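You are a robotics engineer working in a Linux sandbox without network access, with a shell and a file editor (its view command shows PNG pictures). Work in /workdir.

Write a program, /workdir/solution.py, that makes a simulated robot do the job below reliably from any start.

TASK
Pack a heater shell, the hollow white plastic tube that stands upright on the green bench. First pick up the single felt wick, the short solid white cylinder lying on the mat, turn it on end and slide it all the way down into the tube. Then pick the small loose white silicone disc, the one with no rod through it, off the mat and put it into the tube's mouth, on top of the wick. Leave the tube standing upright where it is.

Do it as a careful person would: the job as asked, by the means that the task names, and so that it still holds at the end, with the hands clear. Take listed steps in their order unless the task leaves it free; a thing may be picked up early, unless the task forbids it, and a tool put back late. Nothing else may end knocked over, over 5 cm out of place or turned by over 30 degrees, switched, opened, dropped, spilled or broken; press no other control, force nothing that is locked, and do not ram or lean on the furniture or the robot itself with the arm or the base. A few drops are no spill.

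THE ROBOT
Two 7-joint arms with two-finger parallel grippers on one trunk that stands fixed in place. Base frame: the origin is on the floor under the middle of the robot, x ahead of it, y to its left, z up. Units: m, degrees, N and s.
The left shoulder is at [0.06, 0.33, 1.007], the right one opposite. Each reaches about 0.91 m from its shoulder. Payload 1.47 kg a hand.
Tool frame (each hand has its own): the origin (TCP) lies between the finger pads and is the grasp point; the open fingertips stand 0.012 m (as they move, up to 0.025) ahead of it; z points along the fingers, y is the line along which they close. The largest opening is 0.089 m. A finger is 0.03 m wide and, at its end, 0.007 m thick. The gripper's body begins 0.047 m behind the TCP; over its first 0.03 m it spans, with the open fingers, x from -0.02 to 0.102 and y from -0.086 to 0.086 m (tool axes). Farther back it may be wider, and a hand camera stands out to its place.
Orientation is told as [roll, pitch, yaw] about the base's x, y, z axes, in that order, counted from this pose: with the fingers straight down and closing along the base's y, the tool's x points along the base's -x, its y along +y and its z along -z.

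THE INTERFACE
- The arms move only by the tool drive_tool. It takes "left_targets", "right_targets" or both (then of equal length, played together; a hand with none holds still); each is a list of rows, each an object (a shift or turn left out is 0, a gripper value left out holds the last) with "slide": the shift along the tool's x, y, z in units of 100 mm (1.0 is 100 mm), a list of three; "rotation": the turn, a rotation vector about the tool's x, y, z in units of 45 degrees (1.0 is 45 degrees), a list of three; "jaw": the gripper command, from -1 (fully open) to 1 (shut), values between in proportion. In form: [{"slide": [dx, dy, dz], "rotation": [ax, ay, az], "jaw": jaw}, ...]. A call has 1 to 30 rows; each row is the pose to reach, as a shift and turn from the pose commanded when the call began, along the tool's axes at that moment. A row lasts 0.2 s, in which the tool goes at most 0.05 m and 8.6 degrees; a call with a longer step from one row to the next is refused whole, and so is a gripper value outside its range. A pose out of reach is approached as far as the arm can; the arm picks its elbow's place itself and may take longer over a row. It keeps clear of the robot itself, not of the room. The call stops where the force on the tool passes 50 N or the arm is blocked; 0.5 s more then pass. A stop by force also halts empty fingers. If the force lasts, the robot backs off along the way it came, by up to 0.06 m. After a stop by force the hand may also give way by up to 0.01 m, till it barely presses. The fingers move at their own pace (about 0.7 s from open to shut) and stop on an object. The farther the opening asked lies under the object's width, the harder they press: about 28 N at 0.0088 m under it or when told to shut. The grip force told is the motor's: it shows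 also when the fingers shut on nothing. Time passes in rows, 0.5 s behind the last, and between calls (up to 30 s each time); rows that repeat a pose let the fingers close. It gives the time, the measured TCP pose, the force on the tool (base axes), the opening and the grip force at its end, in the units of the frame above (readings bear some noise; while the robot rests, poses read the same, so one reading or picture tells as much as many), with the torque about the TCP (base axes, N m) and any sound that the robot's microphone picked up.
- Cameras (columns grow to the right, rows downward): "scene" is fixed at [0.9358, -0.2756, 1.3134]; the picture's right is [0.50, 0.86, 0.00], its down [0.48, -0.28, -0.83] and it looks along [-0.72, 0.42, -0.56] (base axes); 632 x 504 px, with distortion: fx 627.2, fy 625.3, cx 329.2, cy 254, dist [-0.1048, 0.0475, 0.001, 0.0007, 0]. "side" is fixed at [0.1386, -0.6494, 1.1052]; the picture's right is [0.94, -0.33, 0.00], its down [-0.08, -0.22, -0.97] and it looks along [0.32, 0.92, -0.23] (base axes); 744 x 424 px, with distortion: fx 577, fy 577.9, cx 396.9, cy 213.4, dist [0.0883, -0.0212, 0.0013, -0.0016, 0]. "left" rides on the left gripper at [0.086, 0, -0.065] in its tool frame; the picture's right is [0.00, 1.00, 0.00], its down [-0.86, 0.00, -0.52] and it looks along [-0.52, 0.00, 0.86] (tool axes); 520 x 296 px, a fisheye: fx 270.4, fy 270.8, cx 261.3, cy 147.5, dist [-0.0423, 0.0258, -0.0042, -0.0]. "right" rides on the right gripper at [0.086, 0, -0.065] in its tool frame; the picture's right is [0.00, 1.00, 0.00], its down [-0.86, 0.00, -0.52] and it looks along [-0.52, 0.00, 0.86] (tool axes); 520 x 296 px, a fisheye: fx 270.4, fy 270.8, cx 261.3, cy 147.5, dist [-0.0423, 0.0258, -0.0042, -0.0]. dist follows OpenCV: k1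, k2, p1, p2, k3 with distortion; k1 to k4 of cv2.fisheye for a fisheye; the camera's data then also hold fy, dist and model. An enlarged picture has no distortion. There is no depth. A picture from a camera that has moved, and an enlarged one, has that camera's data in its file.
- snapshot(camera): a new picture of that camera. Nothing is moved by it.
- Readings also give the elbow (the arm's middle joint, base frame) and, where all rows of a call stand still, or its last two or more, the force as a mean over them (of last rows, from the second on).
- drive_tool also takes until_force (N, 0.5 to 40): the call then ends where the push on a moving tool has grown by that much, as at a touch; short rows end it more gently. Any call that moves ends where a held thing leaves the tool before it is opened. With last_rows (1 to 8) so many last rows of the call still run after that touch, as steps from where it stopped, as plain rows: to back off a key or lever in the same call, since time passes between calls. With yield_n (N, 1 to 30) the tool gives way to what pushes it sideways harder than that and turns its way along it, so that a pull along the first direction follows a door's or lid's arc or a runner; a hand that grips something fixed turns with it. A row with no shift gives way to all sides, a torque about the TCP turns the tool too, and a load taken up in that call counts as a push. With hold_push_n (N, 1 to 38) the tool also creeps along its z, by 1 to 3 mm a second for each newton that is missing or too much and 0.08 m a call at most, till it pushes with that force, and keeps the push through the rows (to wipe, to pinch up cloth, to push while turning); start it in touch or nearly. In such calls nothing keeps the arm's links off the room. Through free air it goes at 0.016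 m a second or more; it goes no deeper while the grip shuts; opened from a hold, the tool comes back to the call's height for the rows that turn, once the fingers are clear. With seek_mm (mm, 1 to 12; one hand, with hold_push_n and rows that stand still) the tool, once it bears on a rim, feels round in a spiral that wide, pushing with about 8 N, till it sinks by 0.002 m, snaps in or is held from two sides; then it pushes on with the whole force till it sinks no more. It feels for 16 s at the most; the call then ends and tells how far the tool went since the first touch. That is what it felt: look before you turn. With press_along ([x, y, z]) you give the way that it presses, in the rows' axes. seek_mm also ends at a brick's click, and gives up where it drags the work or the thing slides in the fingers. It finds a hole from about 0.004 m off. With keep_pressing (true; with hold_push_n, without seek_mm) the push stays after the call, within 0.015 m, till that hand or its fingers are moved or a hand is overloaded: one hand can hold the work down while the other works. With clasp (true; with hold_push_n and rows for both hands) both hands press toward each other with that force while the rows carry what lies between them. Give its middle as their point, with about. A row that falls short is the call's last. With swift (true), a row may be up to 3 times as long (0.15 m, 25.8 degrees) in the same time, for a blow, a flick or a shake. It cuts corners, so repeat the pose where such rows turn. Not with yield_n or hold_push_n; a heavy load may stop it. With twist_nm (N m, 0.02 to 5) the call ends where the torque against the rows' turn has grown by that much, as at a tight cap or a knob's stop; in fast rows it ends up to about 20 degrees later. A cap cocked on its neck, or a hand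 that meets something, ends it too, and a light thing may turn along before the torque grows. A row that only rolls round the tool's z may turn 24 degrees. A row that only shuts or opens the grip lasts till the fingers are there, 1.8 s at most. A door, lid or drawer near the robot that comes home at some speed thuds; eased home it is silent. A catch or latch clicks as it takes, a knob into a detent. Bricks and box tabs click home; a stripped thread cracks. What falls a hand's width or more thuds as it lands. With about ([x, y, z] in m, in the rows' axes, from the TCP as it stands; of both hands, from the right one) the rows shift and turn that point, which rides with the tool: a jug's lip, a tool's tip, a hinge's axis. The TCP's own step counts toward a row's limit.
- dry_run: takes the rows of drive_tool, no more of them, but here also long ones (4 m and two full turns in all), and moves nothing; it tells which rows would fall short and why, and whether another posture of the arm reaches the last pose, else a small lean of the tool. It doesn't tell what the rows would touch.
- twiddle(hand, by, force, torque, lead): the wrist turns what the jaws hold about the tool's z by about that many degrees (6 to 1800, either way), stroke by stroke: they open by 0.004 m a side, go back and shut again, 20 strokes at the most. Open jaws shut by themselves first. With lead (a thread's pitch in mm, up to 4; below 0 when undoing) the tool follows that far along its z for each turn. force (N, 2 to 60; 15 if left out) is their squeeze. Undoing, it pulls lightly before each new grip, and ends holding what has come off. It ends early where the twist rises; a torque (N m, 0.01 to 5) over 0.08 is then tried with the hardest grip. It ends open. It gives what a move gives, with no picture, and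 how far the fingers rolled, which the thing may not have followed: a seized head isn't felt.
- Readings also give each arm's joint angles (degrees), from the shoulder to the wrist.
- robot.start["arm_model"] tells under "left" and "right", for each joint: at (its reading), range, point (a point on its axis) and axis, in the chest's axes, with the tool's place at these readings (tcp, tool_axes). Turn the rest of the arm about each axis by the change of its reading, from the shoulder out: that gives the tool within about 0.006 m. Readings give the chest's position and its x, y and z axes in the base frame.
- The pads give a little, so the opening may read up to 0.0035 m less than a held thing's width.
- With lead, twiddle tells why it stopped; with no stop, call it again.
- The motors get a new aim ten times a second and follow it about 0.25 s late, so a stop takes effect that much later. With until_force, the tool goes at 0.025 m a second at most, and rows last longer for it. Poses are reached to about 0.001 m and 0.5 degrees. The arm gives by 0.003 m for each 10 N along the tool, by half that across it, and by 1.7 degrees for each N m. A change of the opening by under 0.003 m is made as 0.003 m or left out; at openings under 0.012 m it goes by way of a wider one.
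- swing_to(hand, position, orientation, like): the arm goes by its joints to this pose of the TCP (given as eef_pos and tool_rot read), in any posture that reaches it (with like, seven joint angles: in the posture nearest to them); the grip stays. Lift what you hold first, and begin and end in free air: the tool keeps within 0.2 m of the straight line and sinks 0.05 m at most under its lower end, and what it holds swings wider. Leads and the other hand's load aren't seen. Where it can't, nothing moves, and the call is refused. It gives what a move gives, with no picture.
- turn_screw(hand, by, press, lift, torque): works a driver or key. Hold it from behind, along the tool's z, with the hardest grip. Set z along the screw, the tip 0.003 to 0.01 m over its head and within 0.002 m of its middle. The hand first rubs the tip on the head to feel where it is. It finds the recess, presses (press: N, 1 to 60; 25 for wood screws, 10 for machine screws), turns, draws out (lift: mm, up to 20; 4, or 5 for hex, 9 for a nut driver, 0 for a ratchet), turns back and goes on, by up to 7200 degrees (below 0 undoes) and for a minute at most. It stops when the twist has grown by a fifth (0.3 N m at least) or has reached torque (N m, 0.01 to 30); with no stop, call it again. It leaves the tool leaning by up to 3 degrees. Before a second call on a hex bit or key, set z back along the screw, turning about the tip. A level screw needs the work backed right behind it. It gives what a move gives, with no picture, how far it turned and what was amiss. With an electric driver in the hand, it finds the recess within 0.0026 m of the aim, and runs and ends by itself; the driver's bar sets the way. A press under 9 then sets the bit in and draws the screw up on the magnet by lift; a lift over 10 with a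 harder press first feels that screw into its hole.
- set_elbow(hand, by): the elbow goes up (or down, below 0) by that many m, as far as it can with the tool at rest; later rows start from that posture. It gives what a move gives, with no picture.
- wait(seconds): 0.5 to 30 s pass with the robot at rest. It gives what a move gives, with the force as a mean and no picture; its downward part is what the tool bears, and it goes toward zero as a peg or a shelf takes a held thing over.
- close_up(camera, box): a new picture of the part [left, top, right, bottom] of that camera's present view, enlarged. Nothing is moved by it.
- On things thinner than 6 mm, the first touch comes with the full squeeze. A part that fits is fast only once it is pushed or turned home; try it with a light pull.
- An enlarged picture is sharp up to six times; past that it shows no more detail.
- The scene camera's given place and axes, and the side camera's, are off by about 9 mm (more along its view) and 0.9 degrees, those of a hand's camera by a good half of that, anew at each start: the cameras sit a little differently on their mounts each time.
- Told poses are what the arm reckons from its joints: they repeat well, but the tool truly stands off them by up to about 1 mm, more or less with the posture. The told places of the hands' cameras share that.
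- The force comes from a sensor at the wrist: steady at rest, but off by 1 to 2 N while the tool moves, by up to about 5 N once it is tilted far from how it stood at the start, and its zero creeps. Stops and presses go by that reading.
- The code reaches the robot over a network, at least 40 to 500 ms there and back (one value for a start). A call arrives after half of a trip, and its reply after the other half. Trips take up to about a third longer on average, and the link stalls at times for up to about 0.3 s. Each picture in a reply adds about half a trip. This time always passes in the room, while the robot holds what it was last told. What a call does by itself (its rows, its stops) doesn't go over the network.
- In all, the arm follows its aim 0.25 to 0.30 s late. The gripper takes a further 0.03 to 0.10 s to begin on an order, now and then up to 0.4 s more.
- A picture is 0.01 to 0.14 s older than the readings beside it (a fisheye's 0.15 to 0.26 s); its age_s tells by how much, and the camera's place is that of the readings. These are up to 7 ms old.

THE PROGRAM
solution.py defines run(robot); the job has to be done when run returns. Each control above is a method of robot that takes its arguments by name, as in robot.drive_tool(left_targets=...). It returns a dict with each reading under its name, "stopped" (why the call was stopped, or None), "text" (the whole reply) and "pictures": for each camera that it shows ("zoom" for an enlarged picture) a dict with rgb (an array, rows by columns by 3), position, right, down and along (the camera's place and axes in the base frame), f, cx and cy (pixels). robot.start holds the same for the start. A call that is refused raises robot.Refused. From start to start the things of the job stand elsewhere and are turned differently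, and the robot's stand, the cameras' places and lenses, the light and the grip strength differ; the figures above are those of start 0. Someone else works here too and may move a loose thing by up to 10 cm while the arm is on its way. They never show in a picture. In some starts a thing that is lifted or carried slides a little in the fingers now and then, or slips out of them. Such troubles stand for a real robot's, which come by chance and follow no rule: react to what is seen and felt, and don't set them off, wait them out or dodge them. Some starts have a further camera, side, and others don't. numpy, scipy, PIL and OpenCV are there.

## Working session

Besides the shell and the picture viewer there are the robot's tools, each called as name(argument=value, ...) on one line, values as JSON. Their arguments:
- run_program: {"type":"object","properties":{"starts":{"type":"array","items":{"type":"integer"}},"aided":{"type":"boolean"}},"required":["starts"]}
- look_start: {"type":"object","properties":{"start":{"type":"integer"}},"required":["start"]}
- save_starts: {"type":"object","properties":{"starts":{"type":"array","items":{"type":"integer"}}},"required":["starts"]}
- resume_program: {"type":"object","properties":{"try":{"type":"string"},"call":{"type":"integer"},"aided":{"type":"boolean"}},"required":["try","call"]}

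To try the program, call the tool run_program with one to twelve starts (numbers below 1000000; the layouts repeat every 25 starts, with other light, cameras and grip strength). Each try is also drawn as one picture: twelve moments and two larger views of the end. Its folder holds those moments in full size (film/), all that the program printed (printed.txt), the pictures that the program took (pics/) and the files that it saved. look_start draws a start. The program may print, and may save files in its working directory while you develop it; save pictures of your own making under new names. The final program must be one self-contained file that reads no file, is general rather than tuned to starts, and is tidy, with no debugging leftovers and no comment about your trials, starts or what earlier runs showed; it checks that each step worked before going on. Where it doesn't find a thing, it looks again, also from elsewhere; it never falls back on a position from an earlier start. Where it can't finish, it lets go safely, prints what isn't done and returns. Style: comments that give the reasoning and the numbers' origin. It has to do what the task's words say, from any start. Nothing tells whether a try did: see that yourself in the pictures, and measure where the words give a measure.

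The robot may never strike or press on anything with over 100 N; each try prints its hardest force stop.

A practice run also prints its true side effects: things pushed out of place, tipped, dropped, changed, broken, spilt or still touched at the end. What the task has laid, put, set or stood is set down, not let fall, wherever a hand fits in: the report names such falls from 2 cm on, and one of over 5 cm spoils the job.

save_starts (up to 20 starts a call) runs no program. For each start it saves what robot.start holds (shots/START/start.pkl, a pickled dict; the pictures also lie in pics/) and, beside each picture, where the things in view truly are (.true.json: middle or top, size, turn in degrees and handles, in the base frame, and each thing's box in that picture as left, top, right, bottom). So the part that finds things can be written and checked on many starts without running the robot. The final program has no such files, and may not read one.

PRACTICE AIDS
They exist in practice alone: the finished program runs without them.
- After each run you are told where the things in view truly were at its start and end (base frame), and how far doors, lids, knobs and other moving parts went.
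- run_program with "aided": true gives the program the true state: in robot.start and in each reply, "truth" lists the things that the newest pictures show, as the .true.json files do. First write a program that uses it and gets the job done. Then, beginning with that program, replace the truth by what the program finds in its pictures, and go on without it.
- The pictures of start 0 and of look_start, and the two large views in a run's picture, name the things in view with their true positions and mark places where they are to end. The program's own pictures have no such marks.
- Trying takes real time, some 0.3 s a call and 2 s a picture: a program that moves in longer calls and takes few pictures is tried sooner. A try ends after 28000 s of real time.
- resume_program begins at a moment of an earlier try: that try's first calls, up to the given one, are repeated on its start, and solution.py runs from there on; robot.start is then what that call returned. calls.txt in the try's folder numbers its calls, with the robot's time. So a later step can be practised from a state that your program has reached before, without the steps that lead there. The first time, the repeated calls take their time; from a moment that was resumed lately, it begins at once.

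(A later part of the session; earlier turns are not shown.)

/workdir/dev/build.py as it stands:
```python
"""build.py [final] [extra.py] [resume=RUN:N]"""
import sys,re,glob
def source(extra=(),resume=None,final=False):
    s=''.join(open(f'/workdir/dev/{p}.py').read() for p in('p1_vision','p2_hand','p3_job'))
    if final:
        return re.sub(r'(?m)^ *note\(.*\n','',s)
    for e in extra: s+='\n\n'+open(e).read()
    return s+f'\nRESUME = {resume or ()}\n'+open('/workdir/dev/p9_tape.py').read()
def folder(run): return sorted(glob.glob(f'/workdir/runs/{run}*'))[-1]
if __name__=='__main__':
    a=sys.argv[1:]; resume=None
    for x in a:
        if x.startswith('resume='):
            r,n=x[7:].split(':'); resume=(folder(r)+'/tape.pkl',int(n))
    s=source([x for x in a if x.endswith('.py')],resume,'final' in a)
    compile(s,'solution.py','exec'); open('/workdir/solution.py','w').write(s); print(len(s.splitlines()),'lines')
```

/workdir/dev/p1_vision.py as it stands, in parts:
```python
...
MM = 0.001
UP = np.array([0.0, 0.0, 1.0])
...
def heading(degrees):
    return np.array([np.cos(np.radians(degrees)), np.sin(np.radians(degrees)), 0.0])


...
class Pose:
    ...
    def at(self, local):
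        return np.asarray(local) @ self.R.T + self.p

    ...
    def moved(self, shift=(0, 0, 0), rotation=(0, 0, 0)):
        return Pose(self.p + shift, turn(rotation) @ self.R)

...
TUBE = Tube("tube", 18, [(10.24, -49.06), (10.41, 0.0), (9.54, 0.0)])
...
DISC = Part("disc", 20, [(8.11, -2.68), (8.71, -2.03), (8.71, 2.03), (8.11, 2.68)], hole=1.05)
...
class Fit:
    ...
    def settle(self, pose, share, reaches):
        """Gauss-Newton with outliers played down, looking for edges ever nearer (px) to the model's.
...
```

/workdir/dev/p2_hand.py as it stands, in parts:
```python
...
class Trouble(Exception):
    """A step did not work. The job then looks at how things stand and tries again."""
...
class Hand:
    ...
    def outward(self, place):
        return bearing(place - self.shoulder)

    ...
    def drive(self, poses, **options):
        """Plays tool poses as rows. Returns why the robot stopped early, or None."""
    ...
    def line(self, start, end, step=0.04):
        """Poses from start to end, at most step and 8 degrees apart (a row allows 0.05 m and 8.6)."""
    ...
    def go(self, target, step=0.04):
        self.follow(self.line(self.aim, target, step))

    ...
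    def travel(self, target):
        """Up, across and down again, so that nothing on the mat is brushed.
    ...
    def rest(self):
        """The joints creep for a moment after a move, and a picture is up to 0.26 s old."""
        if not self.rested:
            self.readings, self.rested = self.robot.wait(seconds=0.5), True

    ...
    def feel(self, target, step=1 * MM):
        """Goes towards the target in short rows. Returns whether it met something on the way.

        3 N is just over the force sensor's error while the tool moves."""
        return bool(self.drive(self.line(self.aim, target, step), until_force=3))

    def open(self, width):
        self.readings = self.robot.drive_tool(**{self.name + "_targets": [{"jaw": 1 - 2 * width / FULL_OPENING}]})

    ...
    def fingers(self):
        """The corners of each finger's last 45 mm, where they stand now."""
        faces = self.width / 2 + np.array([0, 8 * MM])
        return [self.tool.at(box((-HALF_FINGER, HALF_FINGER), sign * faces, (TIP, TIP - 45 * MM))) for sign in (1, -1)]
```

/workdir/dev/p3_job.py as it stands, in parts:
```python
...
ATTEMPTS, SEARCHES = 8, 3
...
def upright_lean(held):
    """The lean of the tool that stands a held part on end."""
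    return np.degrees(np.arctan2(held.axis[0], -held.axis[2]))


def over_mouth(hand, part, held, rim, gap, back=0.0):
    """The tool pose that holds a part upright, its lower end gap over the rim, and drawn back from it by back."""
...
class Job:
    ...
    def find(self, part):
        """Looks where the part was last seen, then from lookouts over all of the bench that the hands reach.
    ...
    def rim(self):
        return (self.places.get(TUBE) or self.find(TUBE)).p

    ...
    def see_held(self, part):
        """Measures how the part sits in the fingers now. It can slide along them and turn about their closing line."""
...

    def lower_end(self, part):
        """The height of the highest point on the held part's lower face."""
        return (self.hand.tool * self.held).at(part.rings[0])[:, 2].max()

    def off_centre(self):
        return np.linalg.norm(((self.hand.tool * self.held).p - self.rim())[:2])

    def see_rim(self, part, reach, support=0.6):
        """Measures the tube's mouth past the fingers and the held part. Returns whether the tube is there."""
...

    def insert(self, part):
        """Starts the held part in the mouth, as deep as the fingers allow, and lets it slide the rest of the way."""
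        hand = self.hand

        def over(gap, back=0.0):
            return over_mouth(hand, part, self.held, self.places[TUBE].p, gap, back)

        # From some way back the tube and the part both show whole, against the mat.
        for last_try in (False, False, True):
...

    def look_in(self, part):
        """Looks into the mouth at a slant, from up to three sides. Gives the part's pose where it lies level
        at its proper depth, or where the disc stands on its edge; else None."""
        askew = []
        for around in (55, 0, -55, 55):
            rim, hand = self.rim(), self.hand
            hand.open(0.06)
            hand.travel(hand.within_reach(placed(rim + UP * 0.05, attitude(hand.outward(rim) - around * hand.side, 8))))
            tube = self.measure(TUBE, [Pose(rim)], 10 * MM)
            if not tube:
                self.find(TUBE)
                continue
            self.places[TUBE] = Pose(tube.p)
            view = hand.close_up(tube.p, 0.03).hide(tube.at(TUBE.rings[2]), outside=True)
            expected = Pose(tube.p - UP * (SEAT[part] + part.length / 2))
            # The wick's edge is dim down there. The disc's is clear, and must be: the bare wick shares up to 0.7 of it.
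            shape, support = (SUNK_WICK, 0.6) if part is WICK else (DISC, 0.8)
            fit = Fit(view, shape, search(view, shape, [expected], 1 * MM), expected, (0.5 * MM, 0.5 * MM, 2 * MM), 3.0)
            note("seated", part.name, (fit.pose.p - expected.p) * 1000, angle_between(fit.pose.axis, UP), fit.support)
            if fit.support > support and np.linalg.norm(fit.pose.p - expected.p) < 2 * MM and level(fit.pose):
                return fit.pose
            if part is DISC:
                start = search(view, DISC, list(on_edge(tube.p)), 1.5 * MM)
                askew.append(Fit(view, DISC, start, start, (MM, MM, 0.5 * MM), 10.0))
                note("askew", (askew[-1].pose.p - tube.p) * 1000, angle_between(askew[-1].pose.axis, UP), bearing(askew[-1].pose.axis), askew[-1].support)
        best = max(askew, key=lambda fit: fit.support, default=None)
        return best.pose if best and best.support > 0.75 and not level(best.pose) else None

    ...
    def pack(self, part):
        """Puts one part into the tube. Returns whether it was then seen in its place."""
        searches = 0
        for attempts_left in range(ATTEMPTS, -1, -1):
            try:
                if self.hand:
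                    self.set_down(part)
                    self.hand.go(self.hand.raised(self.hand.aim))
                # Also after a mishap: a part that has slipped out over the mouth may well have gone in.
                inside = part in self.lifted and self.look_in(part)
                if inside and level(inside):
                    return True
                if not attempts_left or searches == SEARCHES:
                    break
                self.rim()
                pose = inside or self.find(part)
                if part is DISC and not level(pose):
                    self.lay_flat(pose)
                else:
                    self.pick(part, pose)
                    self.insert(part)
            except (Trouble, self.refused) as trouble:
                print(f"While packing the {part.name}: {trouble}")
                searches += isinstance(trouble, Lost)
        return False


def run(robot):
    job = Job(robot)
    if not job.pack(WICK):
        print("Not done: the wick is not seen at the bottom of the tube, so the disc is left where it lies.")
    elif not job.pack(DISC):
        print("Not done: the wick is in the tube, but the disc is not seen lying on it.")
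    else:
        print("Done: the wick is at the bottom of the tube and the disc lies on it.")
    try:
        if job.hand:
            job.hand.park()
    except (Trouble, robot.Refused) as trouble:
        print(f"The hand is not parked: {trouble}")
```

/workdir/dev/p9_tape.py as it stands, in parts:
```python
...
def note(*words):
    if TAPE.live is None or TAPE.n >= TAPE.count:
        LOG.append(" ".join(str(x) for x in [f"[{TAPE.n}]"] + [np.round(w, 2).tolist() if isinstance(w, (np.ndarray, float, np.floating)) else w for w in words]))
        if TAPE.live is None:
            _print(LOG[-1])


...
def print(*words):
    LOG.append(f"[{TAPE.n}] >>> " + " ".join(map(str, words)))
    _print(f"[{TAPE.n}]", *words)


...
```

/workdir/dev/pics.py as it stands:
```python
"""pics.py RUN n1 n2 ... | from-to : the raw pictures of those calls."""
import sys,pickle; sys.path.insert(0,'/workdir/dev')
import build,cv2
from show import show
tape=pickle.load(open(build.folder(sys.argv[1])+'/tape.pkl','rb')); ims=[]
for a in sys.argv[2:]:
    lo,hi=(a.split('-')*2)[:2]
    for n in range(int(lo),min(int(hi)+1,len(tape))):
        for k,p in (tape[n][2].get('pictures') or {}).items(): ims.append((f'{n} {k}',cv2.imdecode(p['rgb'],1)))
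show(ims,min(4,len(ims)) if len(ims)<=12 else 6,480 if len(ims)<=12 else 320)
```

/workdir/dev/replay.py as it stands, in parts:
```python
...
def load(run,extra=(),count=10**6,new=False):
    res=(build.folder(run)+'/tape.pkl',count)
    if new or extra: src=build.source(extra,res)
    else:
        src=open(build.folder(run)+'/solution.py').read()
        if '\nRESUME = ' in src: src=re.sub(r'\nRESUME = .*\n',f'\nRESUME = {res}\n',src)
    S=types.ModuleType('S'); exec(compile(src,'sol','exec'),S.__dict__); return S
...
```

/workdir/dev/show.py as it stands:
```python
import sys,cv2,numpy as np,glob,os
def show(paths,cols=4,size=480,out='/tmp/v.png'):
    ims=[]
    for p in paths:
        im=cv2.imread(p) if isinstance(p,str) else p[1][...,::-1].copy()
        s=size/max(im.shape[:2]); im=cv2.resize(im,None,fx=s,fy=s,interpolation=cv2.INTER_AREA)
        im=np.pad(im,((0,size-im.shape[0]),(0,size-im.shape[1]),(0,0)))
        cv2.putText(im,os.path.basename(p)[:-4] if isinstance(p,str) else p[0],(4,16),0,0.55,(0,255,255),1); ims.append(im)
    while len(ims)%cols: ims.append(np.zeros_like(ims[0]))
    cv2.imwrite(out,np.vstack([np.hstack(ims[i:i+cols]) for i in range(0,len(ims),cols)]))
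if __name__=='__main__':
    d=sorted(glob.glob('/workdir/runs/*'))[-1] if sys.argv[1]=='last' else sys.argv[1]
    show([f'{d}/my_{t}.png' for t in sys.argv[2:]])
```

```bash
cd /workdir; mkdir -p dev/old8; cp dev/p[1239]*.py dev/old8/; python3 - <<'E'
p='/workdir/dev/p3_job.py'; s=open(p).read()
a=s.index('    def insert(self, part):'); b=s.index('    def look_in(self, part):')
s=s[:a]+'''    def over(self, part, gap, back=0.0):
        return over_mouth(self.hand, part, self.held, self.rim(), gap, back)

    def approach(self, part):
        """Carries the held part to the tube. From some way back both show whole, against the mat."""
        for last_try in (False, False, True):
            self.hand.travel(self.over(part, 18 * MM, 0.10 if upright_lean(self.held) > 45 else 0.05))
            self.see_held(part)
            if self.see_rim(part, 15 * MM):
                return self.hand.go(self.over(part, 18 * MM))
            if not last_try:
                self.find(TUBE)
        raise Trouble("the tube does not show from the hand")

    def descend(self, part):
        """Centres the part, then lowers it until the fingers nearly meet the rim. Returns whether it has gone in.

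        If it catches on the rim instead, that is felt, or else it slides or tips in the fingers, which is seen."""
        hand = self.hand
        # The bore leaves 0.6 mm all round.
        for _ in range(3):
            hand.settle(self.over(part, 3 * MM), 0.35 * MM)
            self.see_held(part)
            if self.off_centre() < 0.5 * MM:
                break
        free = np.concatenate(hand.fingers())[:, 2].min() - (hand.tool * self.held).p[2] + part.length / 2
        if free < 0:
            raise Trouble(f"the {part.name} does not stand out of the fingers")
        hand.feel(self.over(part, -0.9 * free))
        self.see_held(part)
        entered = self.rim()[2] - (hand.tool * self.held).at(part.rings[0])[:, 2].max()
        note("entered", entered * 1000, "of", free * 1000, hand.readings["stopped"], "off", self.off_centre() * 1000, np.array(hand.readings[hand.name + "_contact_force"]))
        if free > 3 * MM or entered > 1 * MM:
            return entered > 0.3 * free
        # Heights are seen to half a millimetre only, so a shallow entry counts only if the part is seen centred.
        # By now the part hides most of the rim, and the hand shades the rest.
        self.see_rim(part, 1.5 * MM, 0.35)
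        note("shallow, off", self.off_centre() * 1000)
        return entered > 0 and self.off_centre() < 0.5 * MM

    def insert(self, part):
        """Starts the held part in the mouth, as deep as the fingers allow, and lets it slide the rest of the way."""
        hand, lowest = self.hand, None
        self.approach(part)
        for descents_left in range(6, -1, -1):
            # Part and rim are measured from one pose, so that the errors of arm and camera drop out.
            hand.go(self.over(part, 12 * MM))
            self.see_held(part)
            if not self.see_rim(part, 4 * MM):
                if not lowest:
                    raise Trouble("the tube's mouth does not show")
                # The light tube can catch at the fingertips and come up with them. They only reach its rim
                # with the part inside, so the tube is set back and all is let go of.
                print("The tube seems to have come up with the hand; it is set down again.")
                hand.feel(lowest)
                break
            if not descents_left:
                raise Trouble(f"the {part.name} does not go in")
            if self.descend(part):
                break
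            lowest = hand.tool
        hand.open(2 * part.radius + 8 * MM)
        self.held = None
        hand.go(hand.aim.moved(UP * 0.03), step=0.01)

'''+s[b:]
def rep(a,b):
    global s
    assert s.count(a)==1,a
    s=s.replace(a,b)
rep('''    def lower_end(self, part):
        """The height of the highest point on the held part's lower face."""
        return (self.hand.tool * self.held).at(part.rings[0])[:, 2].max()

''','')
rep('''                return self.hand.go(self.over(part, 18 * MM))
''','''                self.hand.go(self.over(part, 18 * MM))
                return
''')
rep('''                # Also after a mishap''','''                if searches == SEARCHES:
                    break
                # Also after a mishap''')
rep('if not attempts_left or searches == SEARCHES:','if not attempts_left:')
rep('''"Not done: the wick is in the tube, but the disc is not seen lying on it."''','''"Not done: the wick has gone in, but the disc is not seen lying on it in the upright tube."''')
open(p,'w').write(s)
E
cat > dev/x7.py <<'E'
# test only: the first descents of the disc press on the rim and count as failed
_descend = Job.descend
_n = [0]
def descend(self, part):
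    ok = _descend(self, part)
    if part is DISC and _n[0] < 5:
        _n[0] += 1
        h = self.hand
        h.drive(h.line(h.aim, h.aim.moved(-UP * 2.5 * MM), 0.5 * MM), until_force=2 + _n[0])
        h.rest()
        print("pressed", ok, np.round(h.readings[h.name + "_contact_force"], 1), h.width, h.squeeze, round((h.tool * self.held).p[2] * 1000 - 2.68 - self.rim()[2] * 1000, 2))
        return False
    return ok
Job.descend = descend
E
python3 dev/build.py dev/x7.py resume=031_start215:109
```

```text
1218 lines
```

resume_program(try="031_start215", call=109)

```text
start 215: the program ran to its end; ended at 201 s after 25 calls; force stops 0; side effects: none; picture: runs/036_start215/film.png
truly, at the start (base frame, m): fibre wick middle [0.544, -0.021, 0.758], turned 45.0 degrees; first shell bore top [0.651, 0.014, 0.752], turned -45.0 degrees; sleeve tub lid middle [0.743, 0.176, 0.798], turned -44.0 degrees; plastic shell middle [0.651, 0.014, 0.775], turned -45.0 degrees; sleeve tub middle [0.743, 0.176, 0.775], turned -44.0 degrees; top left small parts cabinet drawer middle [0.806, 0.446, 0.984], slid to 0.0 (shut 0.0, open 0.125); plastic shell middle [0.775, 0.415, 0.869], turned 45.0 degrees
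truly, at the end (base frame, m): fibre wick middle [0.65, 0.016, 0.77], turned 164.0 degrees; first shell bore top [0.65, 0.015, 0.752], turned -43.0 degrees; silicone disc middle [0.65, 0.016, 0.791], turned 66.0 degrees
truly, parts that move: top left small parts cabinet drawer slides from 0 (shut) to 125 (open) mm: 0 at the start, 0 to 0 on the way, 0 at the end; middle third small parts cabinet drawer slides from 0 (shut) to 125 (open) mm: 0 at the start, 0 to 0 on the way, 0 at the end; bottom third small parts cabinet drawer slides from 0 (shut) to 125 (open) mm: 0 at the start, 0 to 0 on the way, 0 at the end; middle right small parts cabinet drawer slides from 0 (shut) to 125 (open) mm: 0 at the start, 0 to 0 on the way, 0 at the end; middle second small parts cabinet drawer slides from 0 (shut) to 125 (open) mm: 0 at the start, 0 to 0 on the way, 0 at the end; top third small parts cabinet drawer slides from 0 (shut) to 125 (open) mm: 0 at the start, 0 to 0 on the way, 0 at the end; bottom right small parts cabinet drawer slides from 0 (shut) to 125 (open) mm: 0 at the start, 0 to 0 on the way, 0 at the end; bottom second small parts cabinet drawer slides from 0 (shut) to 125 (open) mm: 0 at the start, 0 to 0 on the way, 0 at the end
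[120] pressed True [0.1 0.  0.2] 0.0176 15.8 -0.49
[124] The tube seems to have come up with the hand; it is set down again.
[133] Done: the wick is at the bottom of the tube and the disc lies on it.
```

```bash
cd /workdir; ls runs | tail -3; cat runs/036_start215/log.txt; python3 - <<'E'
import pickle,numpy as np
t=pickle.load(open('/workdir/runs/036_start215/tape.pkl','rb'))
for n in range(108,130):
    r=t[n][2]
    if 'right_eef_pos' in r: print(n,t[n][0],np.round(np.array(r['right_eef_pos'])*1000,1),r['right_width'],r['right_finger_force'],r['right_contact_force'],(r.get('stopped') or '')[:60])
E
python3 dev/pics.py 036_start215 114-133
```

```text
034_start204
035_start204
036_start215
[109] rim [0.14, -0.24, -0.51] 1.0 part at [-0.24, 0.58, 13.03]
[111] settle [-0.01, 0.69, 0.47]
[113] settle [0.06, 0.27, 0.16]
[114] in hand [-11.98, 0.13, 24.36] 19.84 0.96
[117] in hand [-11.87, 0.15, 24.22] 19.85 0.98
[117] entered 0.38 of 0.93 None off 0.37 [-0.1, 0.0, -0.4]
[118] rim [-0.31, 0.09, -0.23] 0.54 part at [0.12, 0.23, -0.19]
[118] shallow, off 0.26
[120] >>> pressed True [0.1 0.  0.2] 0.0176 15.8 -0.49
[123] in hand [-12.16, 0.16, 24.51] 19.98 0.94
[124] rim [-1.79, -1.55, 0.59] 0.06 part at [1.12, 1.32, 10.76]
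[124] >>> The tube seems to have come up with the hand; it is set down again.
[132] measure tube [649.97, 14.93, 800.08] [-0.0, 0.0, 1.0] 0.97
[133] seated disc [-0.02, 0.47, -0.35] 0.15 1.0
[133] >>> Done: the wick is at the bottom of the tube and the disc lies on it.
110 drive_tool [653.1  16.4 832.6] 0.0176 9.5 [-0.1, 0.2, -0.3] 
111 wait [652.9  16.4 832.8] 0.0176 10.6 [-0.2, 0.2, -0.3] 
112 drive_tool [653.   16.  832.4] 0.0176 10.3 [-0.1, 0.3, -0.4] 
113 wait [653.   16.  832.5] 0.0176 10.0 [-0.1, 0.2, -0.4] 
115 drive_tool [652.8  16.1 828.8] 0.0176 10.3 [0.0, 0.1, -0.4] 
116 wait [652.9  16.  828.8] 0.0176 11.2 [-0.1, 0.0, -0.4] 
119 drive_tool [653.2  15.8 828.4] 0.0176 16.4 [0.2, -0.2, 0.6] stopped in row 5 (right hand): the force on the tool changed
120 wait [652.3  15.6 828.5] 0.0176 15.8 [0.1, 0.0, 0.2] 
121 drive_tool [651.7  15.9 840.5] 0.0176 16.4 [0.2, 0.4, -0.4] 
122 wait [652.2  15.9 840.7] 0.0176 11.6 [0.0, 0.2, -0.5] 
125 drive_tool [652.2  15.6 828.7] 0.0176 16.2 [0.1, 0.3, -0.2] 
126 drive_tool [652.1  15.6 828.7] 0.0256 0.1 [0.0, 0.4, -0.2] 
127 drive_tool [652.   15.7 858.7] 0.0256 0.0 [-0.1, 0.3, -0.5] 
128 drive_tool [652.5  15.5 872.9] 0.0256 0.0 [0.0, 0.3, -0.4] 
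129 drive_tool [652.3  15.8 873. ] 0.0595 0.1 [-0.1, 0.4, -0.6] 
```

View /tmp/v.png

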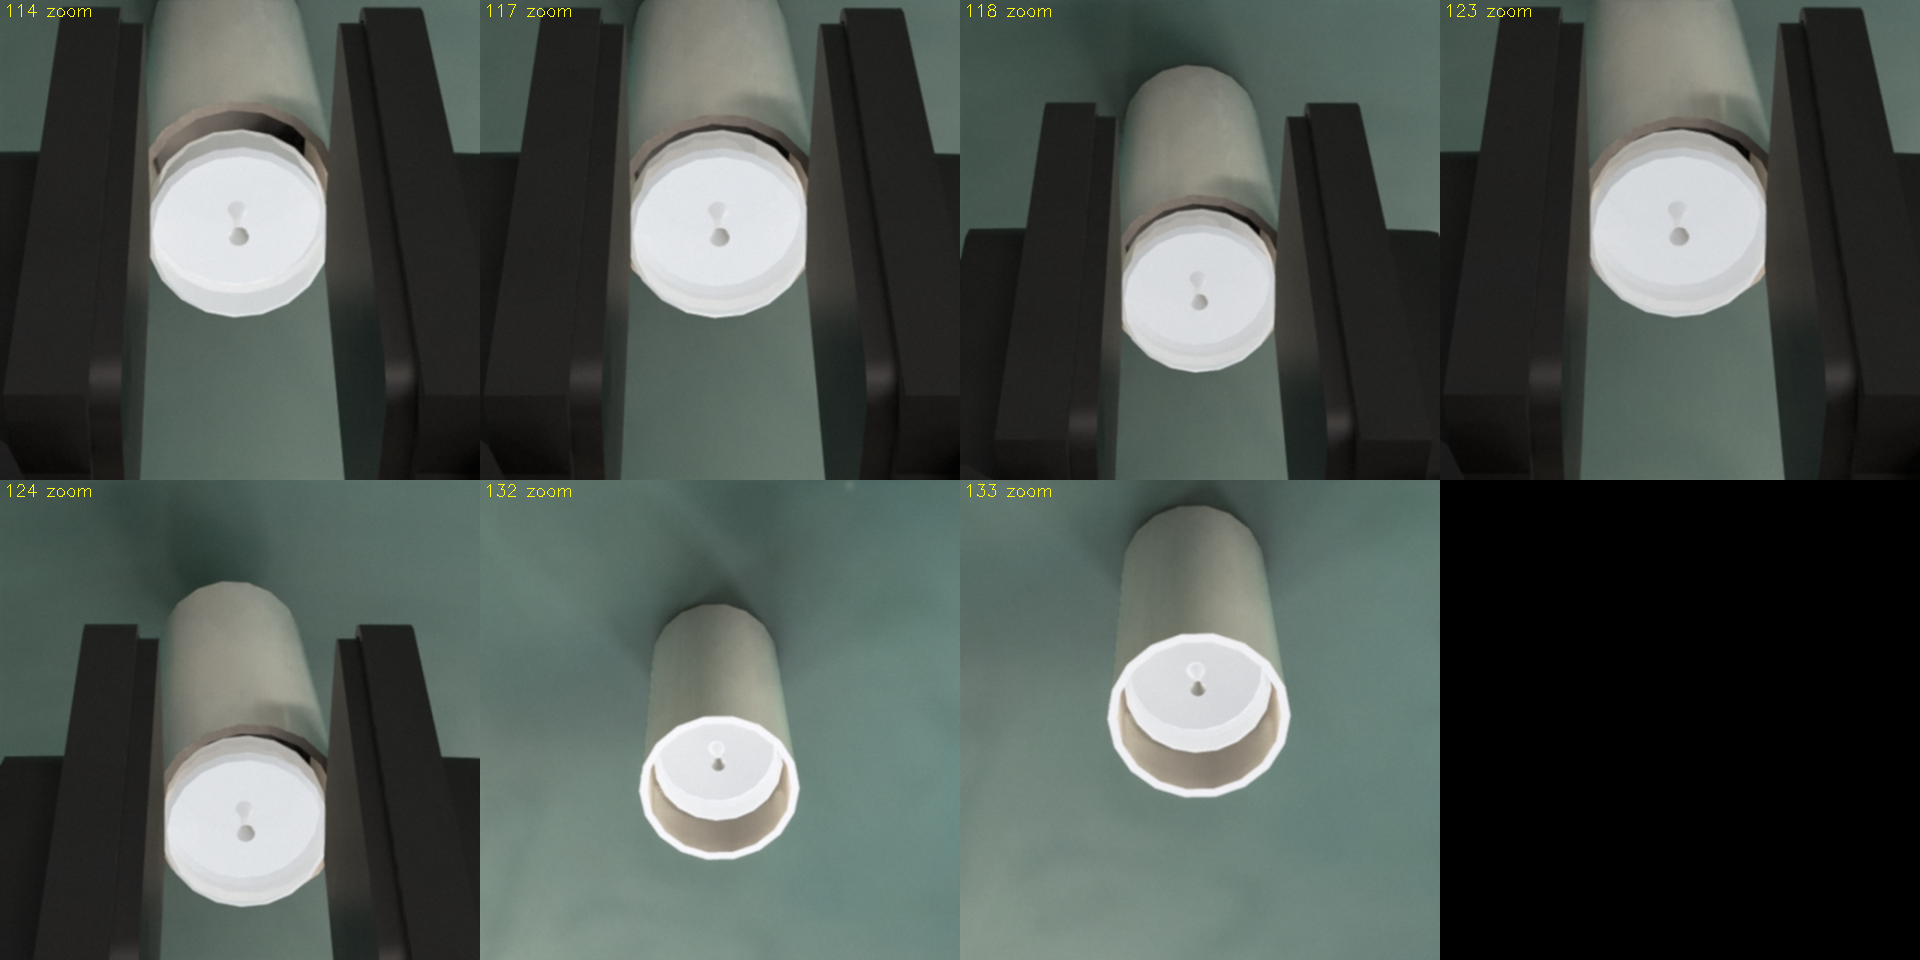

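```bash
cd /workdir; cat > /tmp/st4.py <<'E'
import glob,re,pickle,numpy as np
for d in sorted(glob.glob('/workdir/runs/0*')):
    n=int(d.split('/')[-1][:3])
    if n not in (13,26,27,28,29,31): continue
    t=pickle.load(open(d+'/tape.pkl','rb')); out=[]
    for l in open(d+'/log.txt'):
        m=re.match(r'\[(\d+)\] entered (\S+) of (\S+)',l)
        if m and float(m[3])<6:
            k=int(m[1])
            while 'until_force' not in t[k][1]: k-=1
            h='right' if 'right_targets' in t[k][1] else 'left'; j=k-1
            while h+'_finger_force' not in t[j][2]: j-=1
            out.append(f"{m[2]}/{m[3]} {t[j][2][h+'_finger_force']}>{t[k][2][h+'_finger_force']},{t[k+1][2][h+'_finger_force']} Fz{t[k+1][2][h+'_contact_force'][2]}")
    if out: print(d.split('/')[-1],' | '.join(out))
E
python3 /tmp/st4.py
```

```text
013_start58 2.12/2.09 8.0>13.0,11.1 Fz0.2
013_start64 2.15/2.32 8.1>19.6,8.4 Fz0.1
013_start65 1.72/1.75 8.0>18.7,15.8 Fz0.5
013_start66 -0.47/2.12 7.2>7.2,6.9 Fz0.4 | 1.26/1.67 8.2>20.0,8.8 Fz0.3
013_start71 -0.26/1.94 7.7>7.7,8.1 Fz0.7 | 1.93/1.84 7.2>7.4,7.2 Fz0.6
026_start100 1.39/1.22 7.7>7.9,7.8 Fz0.7
026_start101 0.22/0.61 11.2>16.0,16.0 Fz2.2
026_start113 0.73/0.94 11.2>11.0,10.4 Fz0.0
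026_start118 0.67/1.04 10.3>10.4,10.4 Fz-0.1
026_start119 1.74/1.56 8.2>7.4,8.6 Fz0.1
026_start120 0.53/1.15 7.2>16.1,16.2 Fz3.3 | 0.46/1.16 9.3>9.2,15.8 Fz3.2
026_start122 0.29/0.69 7.4>7.8,7.4 Fz0.0
026_start123 3.06/3.72 5.3>5.5,5.1 Fz0.4
026_start124 0.53/1.14 13.4>13.4,13.5 Fz0.6
026_start136 3.38/2.72 10.4>11.7,11.0 Fz0.2
026_start142 0.43/1.35 8.1>8.0,7.7 Fz0.4
026_start163 0.13/0.92 8.0>8.0,8.0 Fz-0.1 | 0.46/0.99 7.6>8.1,8.4 Fz-0.1
027_start1 2.34/3.17 6.4>6.7,7.5 Fz0.4
027_start13 -0.03/0.62 7.2>7.9,8.0 Fz-0.2 | 0.26/0.61 8.3>7.7,8.0 Fz0.0
028_start17 0.21/0.43 11.0>10.1,10.5 Fz0.2
028_start2 1.62/1.26 8.1>8.2,16.7 Fz0.2
028_start23 0.89/0.77 8.5>8.5,13.9 Fz0.3
029_start24 0.96/1.41 10.7>16.0,16.2 Fz2.9
029_start5 0.38/1.09 8.0>15.6,7.8 Fz0.3
031_start204 -0.06/0.86 10.3>16.4,16.4 Fz2.4 | 0.21/0.85 12.0>16.2,16.2 Fz2.7 | 0.14/0.89 11.3>16.7,15.9 Fz2.3 | 0.43/0.85 11.3>16.5,16.1 Fz2.9
031_start207 2.18/2.5 9.8>10.5,10.3 Fz1.0
031_start215 0.38/0.86 10.6>10.5,11.0 Fz0.2
```

```bash
cd /workdir; python3 - <<'E'
p='/workdir/dev/p3_job.py'; s=open(p).read()
def rep(a,b):
    global s
    assert s.count(a)==1,a
    s=s.replace(a,b)
rep('''        hand.feel(self.over(part, -0.9 * free))
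        self.see_held(part)
''','''        squeeze = hand.squeeze
        hand.feel(self.over(part, -0.9 * free))
        self.see_held(part)
''')
rep('''np.array(hand.readings[hand.name + "_contact_force"]))
''','''np.array(hand.readings[hand.name + "_contact_force"]), "squeeze", squeeze, hand.squeeze)
''')
rep('''        # Heights are seen to half a millimetre only, so a shallow''','''        # The grip force, steady to 1 N, rises once the fingers meet the stiff rim; so the part has passed it.
        if hand.squeeze > squeeze + 3:
            return True
        # Heights are seen to half a millimetre only, so a shallow''')
open(p,'w').write(s)
E
cat > dev/x7.py <<'E'
# test only: descents of the disc aimed off-centre, never let go of
_descend = Job.descend
_ways = [0, 90, 180, 270, 45]
def descend(self, part):
    if part is DISC and _ways:
        way = _ways.pop(0); rim = self.places[TUBE]
        self.places[TUBE] = rim.moved(heading(self.hand.outward(rim.p) + way) * 1.3 * MM)
        print("way", way, "would let go:", _descend(self, part))
        self.places[TUBE] = rim
        return False
    return _descend(self, part)
Job.descend = descend
E
python3 dev/build.py dev/x7.py resume=031_start204:112
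```

```text
1220 lines
```

resume_program(try="031_start204", call=112)

```text
start 204: the program ran to its end; ended at 239 s after 86 calls; force stops 0; side effects: none; picture: runs/037_start204/film.png
truly, at the start (base frame, m): fibre wick middle [0.509, 0.085, 0.758], turned 45.0 degrees; first shell bore top [0.615, 0.12, 0.752], turned -45.0 degrees; plastic shell middle [0.615, 0.12, 0.775], turned -45.0 degrees; sleeve tub lid middle [0.707, 0.283, 0.798], turned -44.0 degrees; sleeve tub middle [0.707, 0.283, 0.775], turned -44.0 degrees
truly, at the end (base frame, m): fibre wick middle [0.616, 0.121, 0.77], turned 169.0 degrees; first shell bore top [0.615, 0.121, 0.752], turned -45.0 degrees; silicone disc middle [0.615, 0.12, 0.791], turned 19.0 degrees
truly, parts that move: bottom third small parts cabinet drawer slides from 0 (shut) to 125 (open) mm: 0 at the start, 0 to 0 on the way, 0 at the end; middle second small parts cabinet drawer slides from 0 (shut) to 125 (open) mm: 0 at the start, 0 to 0 on the way, 0 at the end; bottom second small parts cabinet drawer slides from 0 (shut) to 125 (open) mm: 0 at the start, 0 to 0 on the way, 0 at the end
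[121] way 0 would let go: False
[136] way 90 would let go: False
[149] way 180 would let go: False
[162] way 270 would let go: False
[175] way 45 would let go: False
[197] Done: the wick is at the bottom of the tube and the disc lies on it.
```

```bash
cd /workdir; grep -vE "settle|measure" runs/037_start204/log.txt | cut -c1-150
```

```text
[112] rim [-0.02, -0.16, -0.73] 1.0 part at [0.38, 0.34, 12.82]
[117] in hand [-12.17, 0.2, 24.3] 20.15 1.0
[120] in hand [-12.34, 0.21, 24.42] 20.43 0.9
[120] entered -0.68 of 0.93 None off 0.33 [-0.2, 0.1, 0.7] squeeze 10.3 10.5
[121] rim [-1.47, -1.0, -0.11] 0.25 part at [1.41, 0.68, 0.76]
[121] shallow, off 0.33
[121] >>> way 0 would let go: False
[124] in hand [-12.21, 0.2, 24.31] 20.19 0.94
[125] rim [-0.19, 0.01, 0.32] 1.0 part at [0.51, -0.27, 11.58]
[132] in hand [-12.14, 0.2, 24.26] 20.09 0.98
[135] in hand [-12.17, 0.21, 24.28] 20.16 1.0
[135] entered -0.36 of 0.89 None off 0.09 [-0.1, 0.7, 2.5] squeeze 10.5 10.4
[136] rim [0.8, -0.89, 0.06] 0.62 part at [-0.83, 0.81, 0.27]
[136] shallow, off 1.16
[136] >>> way 90 would let go: False
[139] in hand [-12.21, 0.2, 24.32] 20.22 0.98
[140] rim [0.14, 0.03, 0.1] 1.0 part at [-0.21, 0.49, 11.59]
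[145] in hand [-12.05, 0.2, 24.18] 19.82 0.98
[148] in hand [-12.18, 0.21, 24.3] 20.28 1.0
[148] entered -0.5 of 0.74 None off 0.21 [0.0, 0.3, 2.0] squeeze 10.6 10.3
[149] rim [0.81, 0.72, -0.08] 0.56 part at [-0.73, -0.53, 0.51]
[149] shallow, off 0.9
[149] >>> way 180 would let go: False
[152] in hand [-12.19, 0.19, 24.3] 20.25 0.96
[153] rim [0.05, 0.34, -0.19] 1.0 part at [0.3, -0.16, 11.6]
[158] in hand [-12.13, 0.2, 24.25] 20.04 1.0
[161] in hand [-12.19, 0.2, 24.3] 20.22 0.98
[161] entered -0.4 of 0.88 None off 0.14 [0.4, 0.3, 2.3] squeeze 10.9 10.5
[162] rim [-0.95, 0.72, -0.25] 0.41 part at [1.04, -0.82, 0.64]
[162] shallow, off 1.32
[162] >>> way 270 would let go: False
[165] in hand [-12.21, 0.2, 24.32] 20.25 0.96
[166] rim [-0.59, 0.11, -0.05] 0.98 part at [0.16, -0.16, 11.92]
[171] in hand [-12.21, 0.21, 24.31] 20.14 1.0
[174] in hand [-12.27, 0.2, 24.37] 20.18 1.0
[174] entered -0.37 of 0.96 None off 0.63 [-0.1, 0.6, 2.0] squeeze 10.4 10.4
[175] rim [0.48, -0.97, 0.15] 0.42 part at [-0.08, 1.45, 0.19]
[175] shallow, off 1.45
[175] >>> way 45 would let go: False
[178] in hand [-12.27, 0.2, 24.37] 20.24 0.96
[179] rim [0.16, -0.37, -0.03] 1.0 part at [-0.23, 0.38, 11.88]
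[186] in hand [-12.09, 0.19, 24.21] 20.1 0.98
[189] in hand [-12.07, 0.2, 24.2] 19.96 1.0
[189] entered 0.04 of 0.83 None off 0.49 [-0.5, -0.1, 2.6] squeeze 10.3 16.2
[197] seated disc [-0.05, -0.22, 0.21] 0.48 1.0
[197] >>> Done: the wick is at the bottom of the tube and the disc lies on it.
```

```bash
cd /workdir; python3 dev/build.py
```

```text
1206 lines
```

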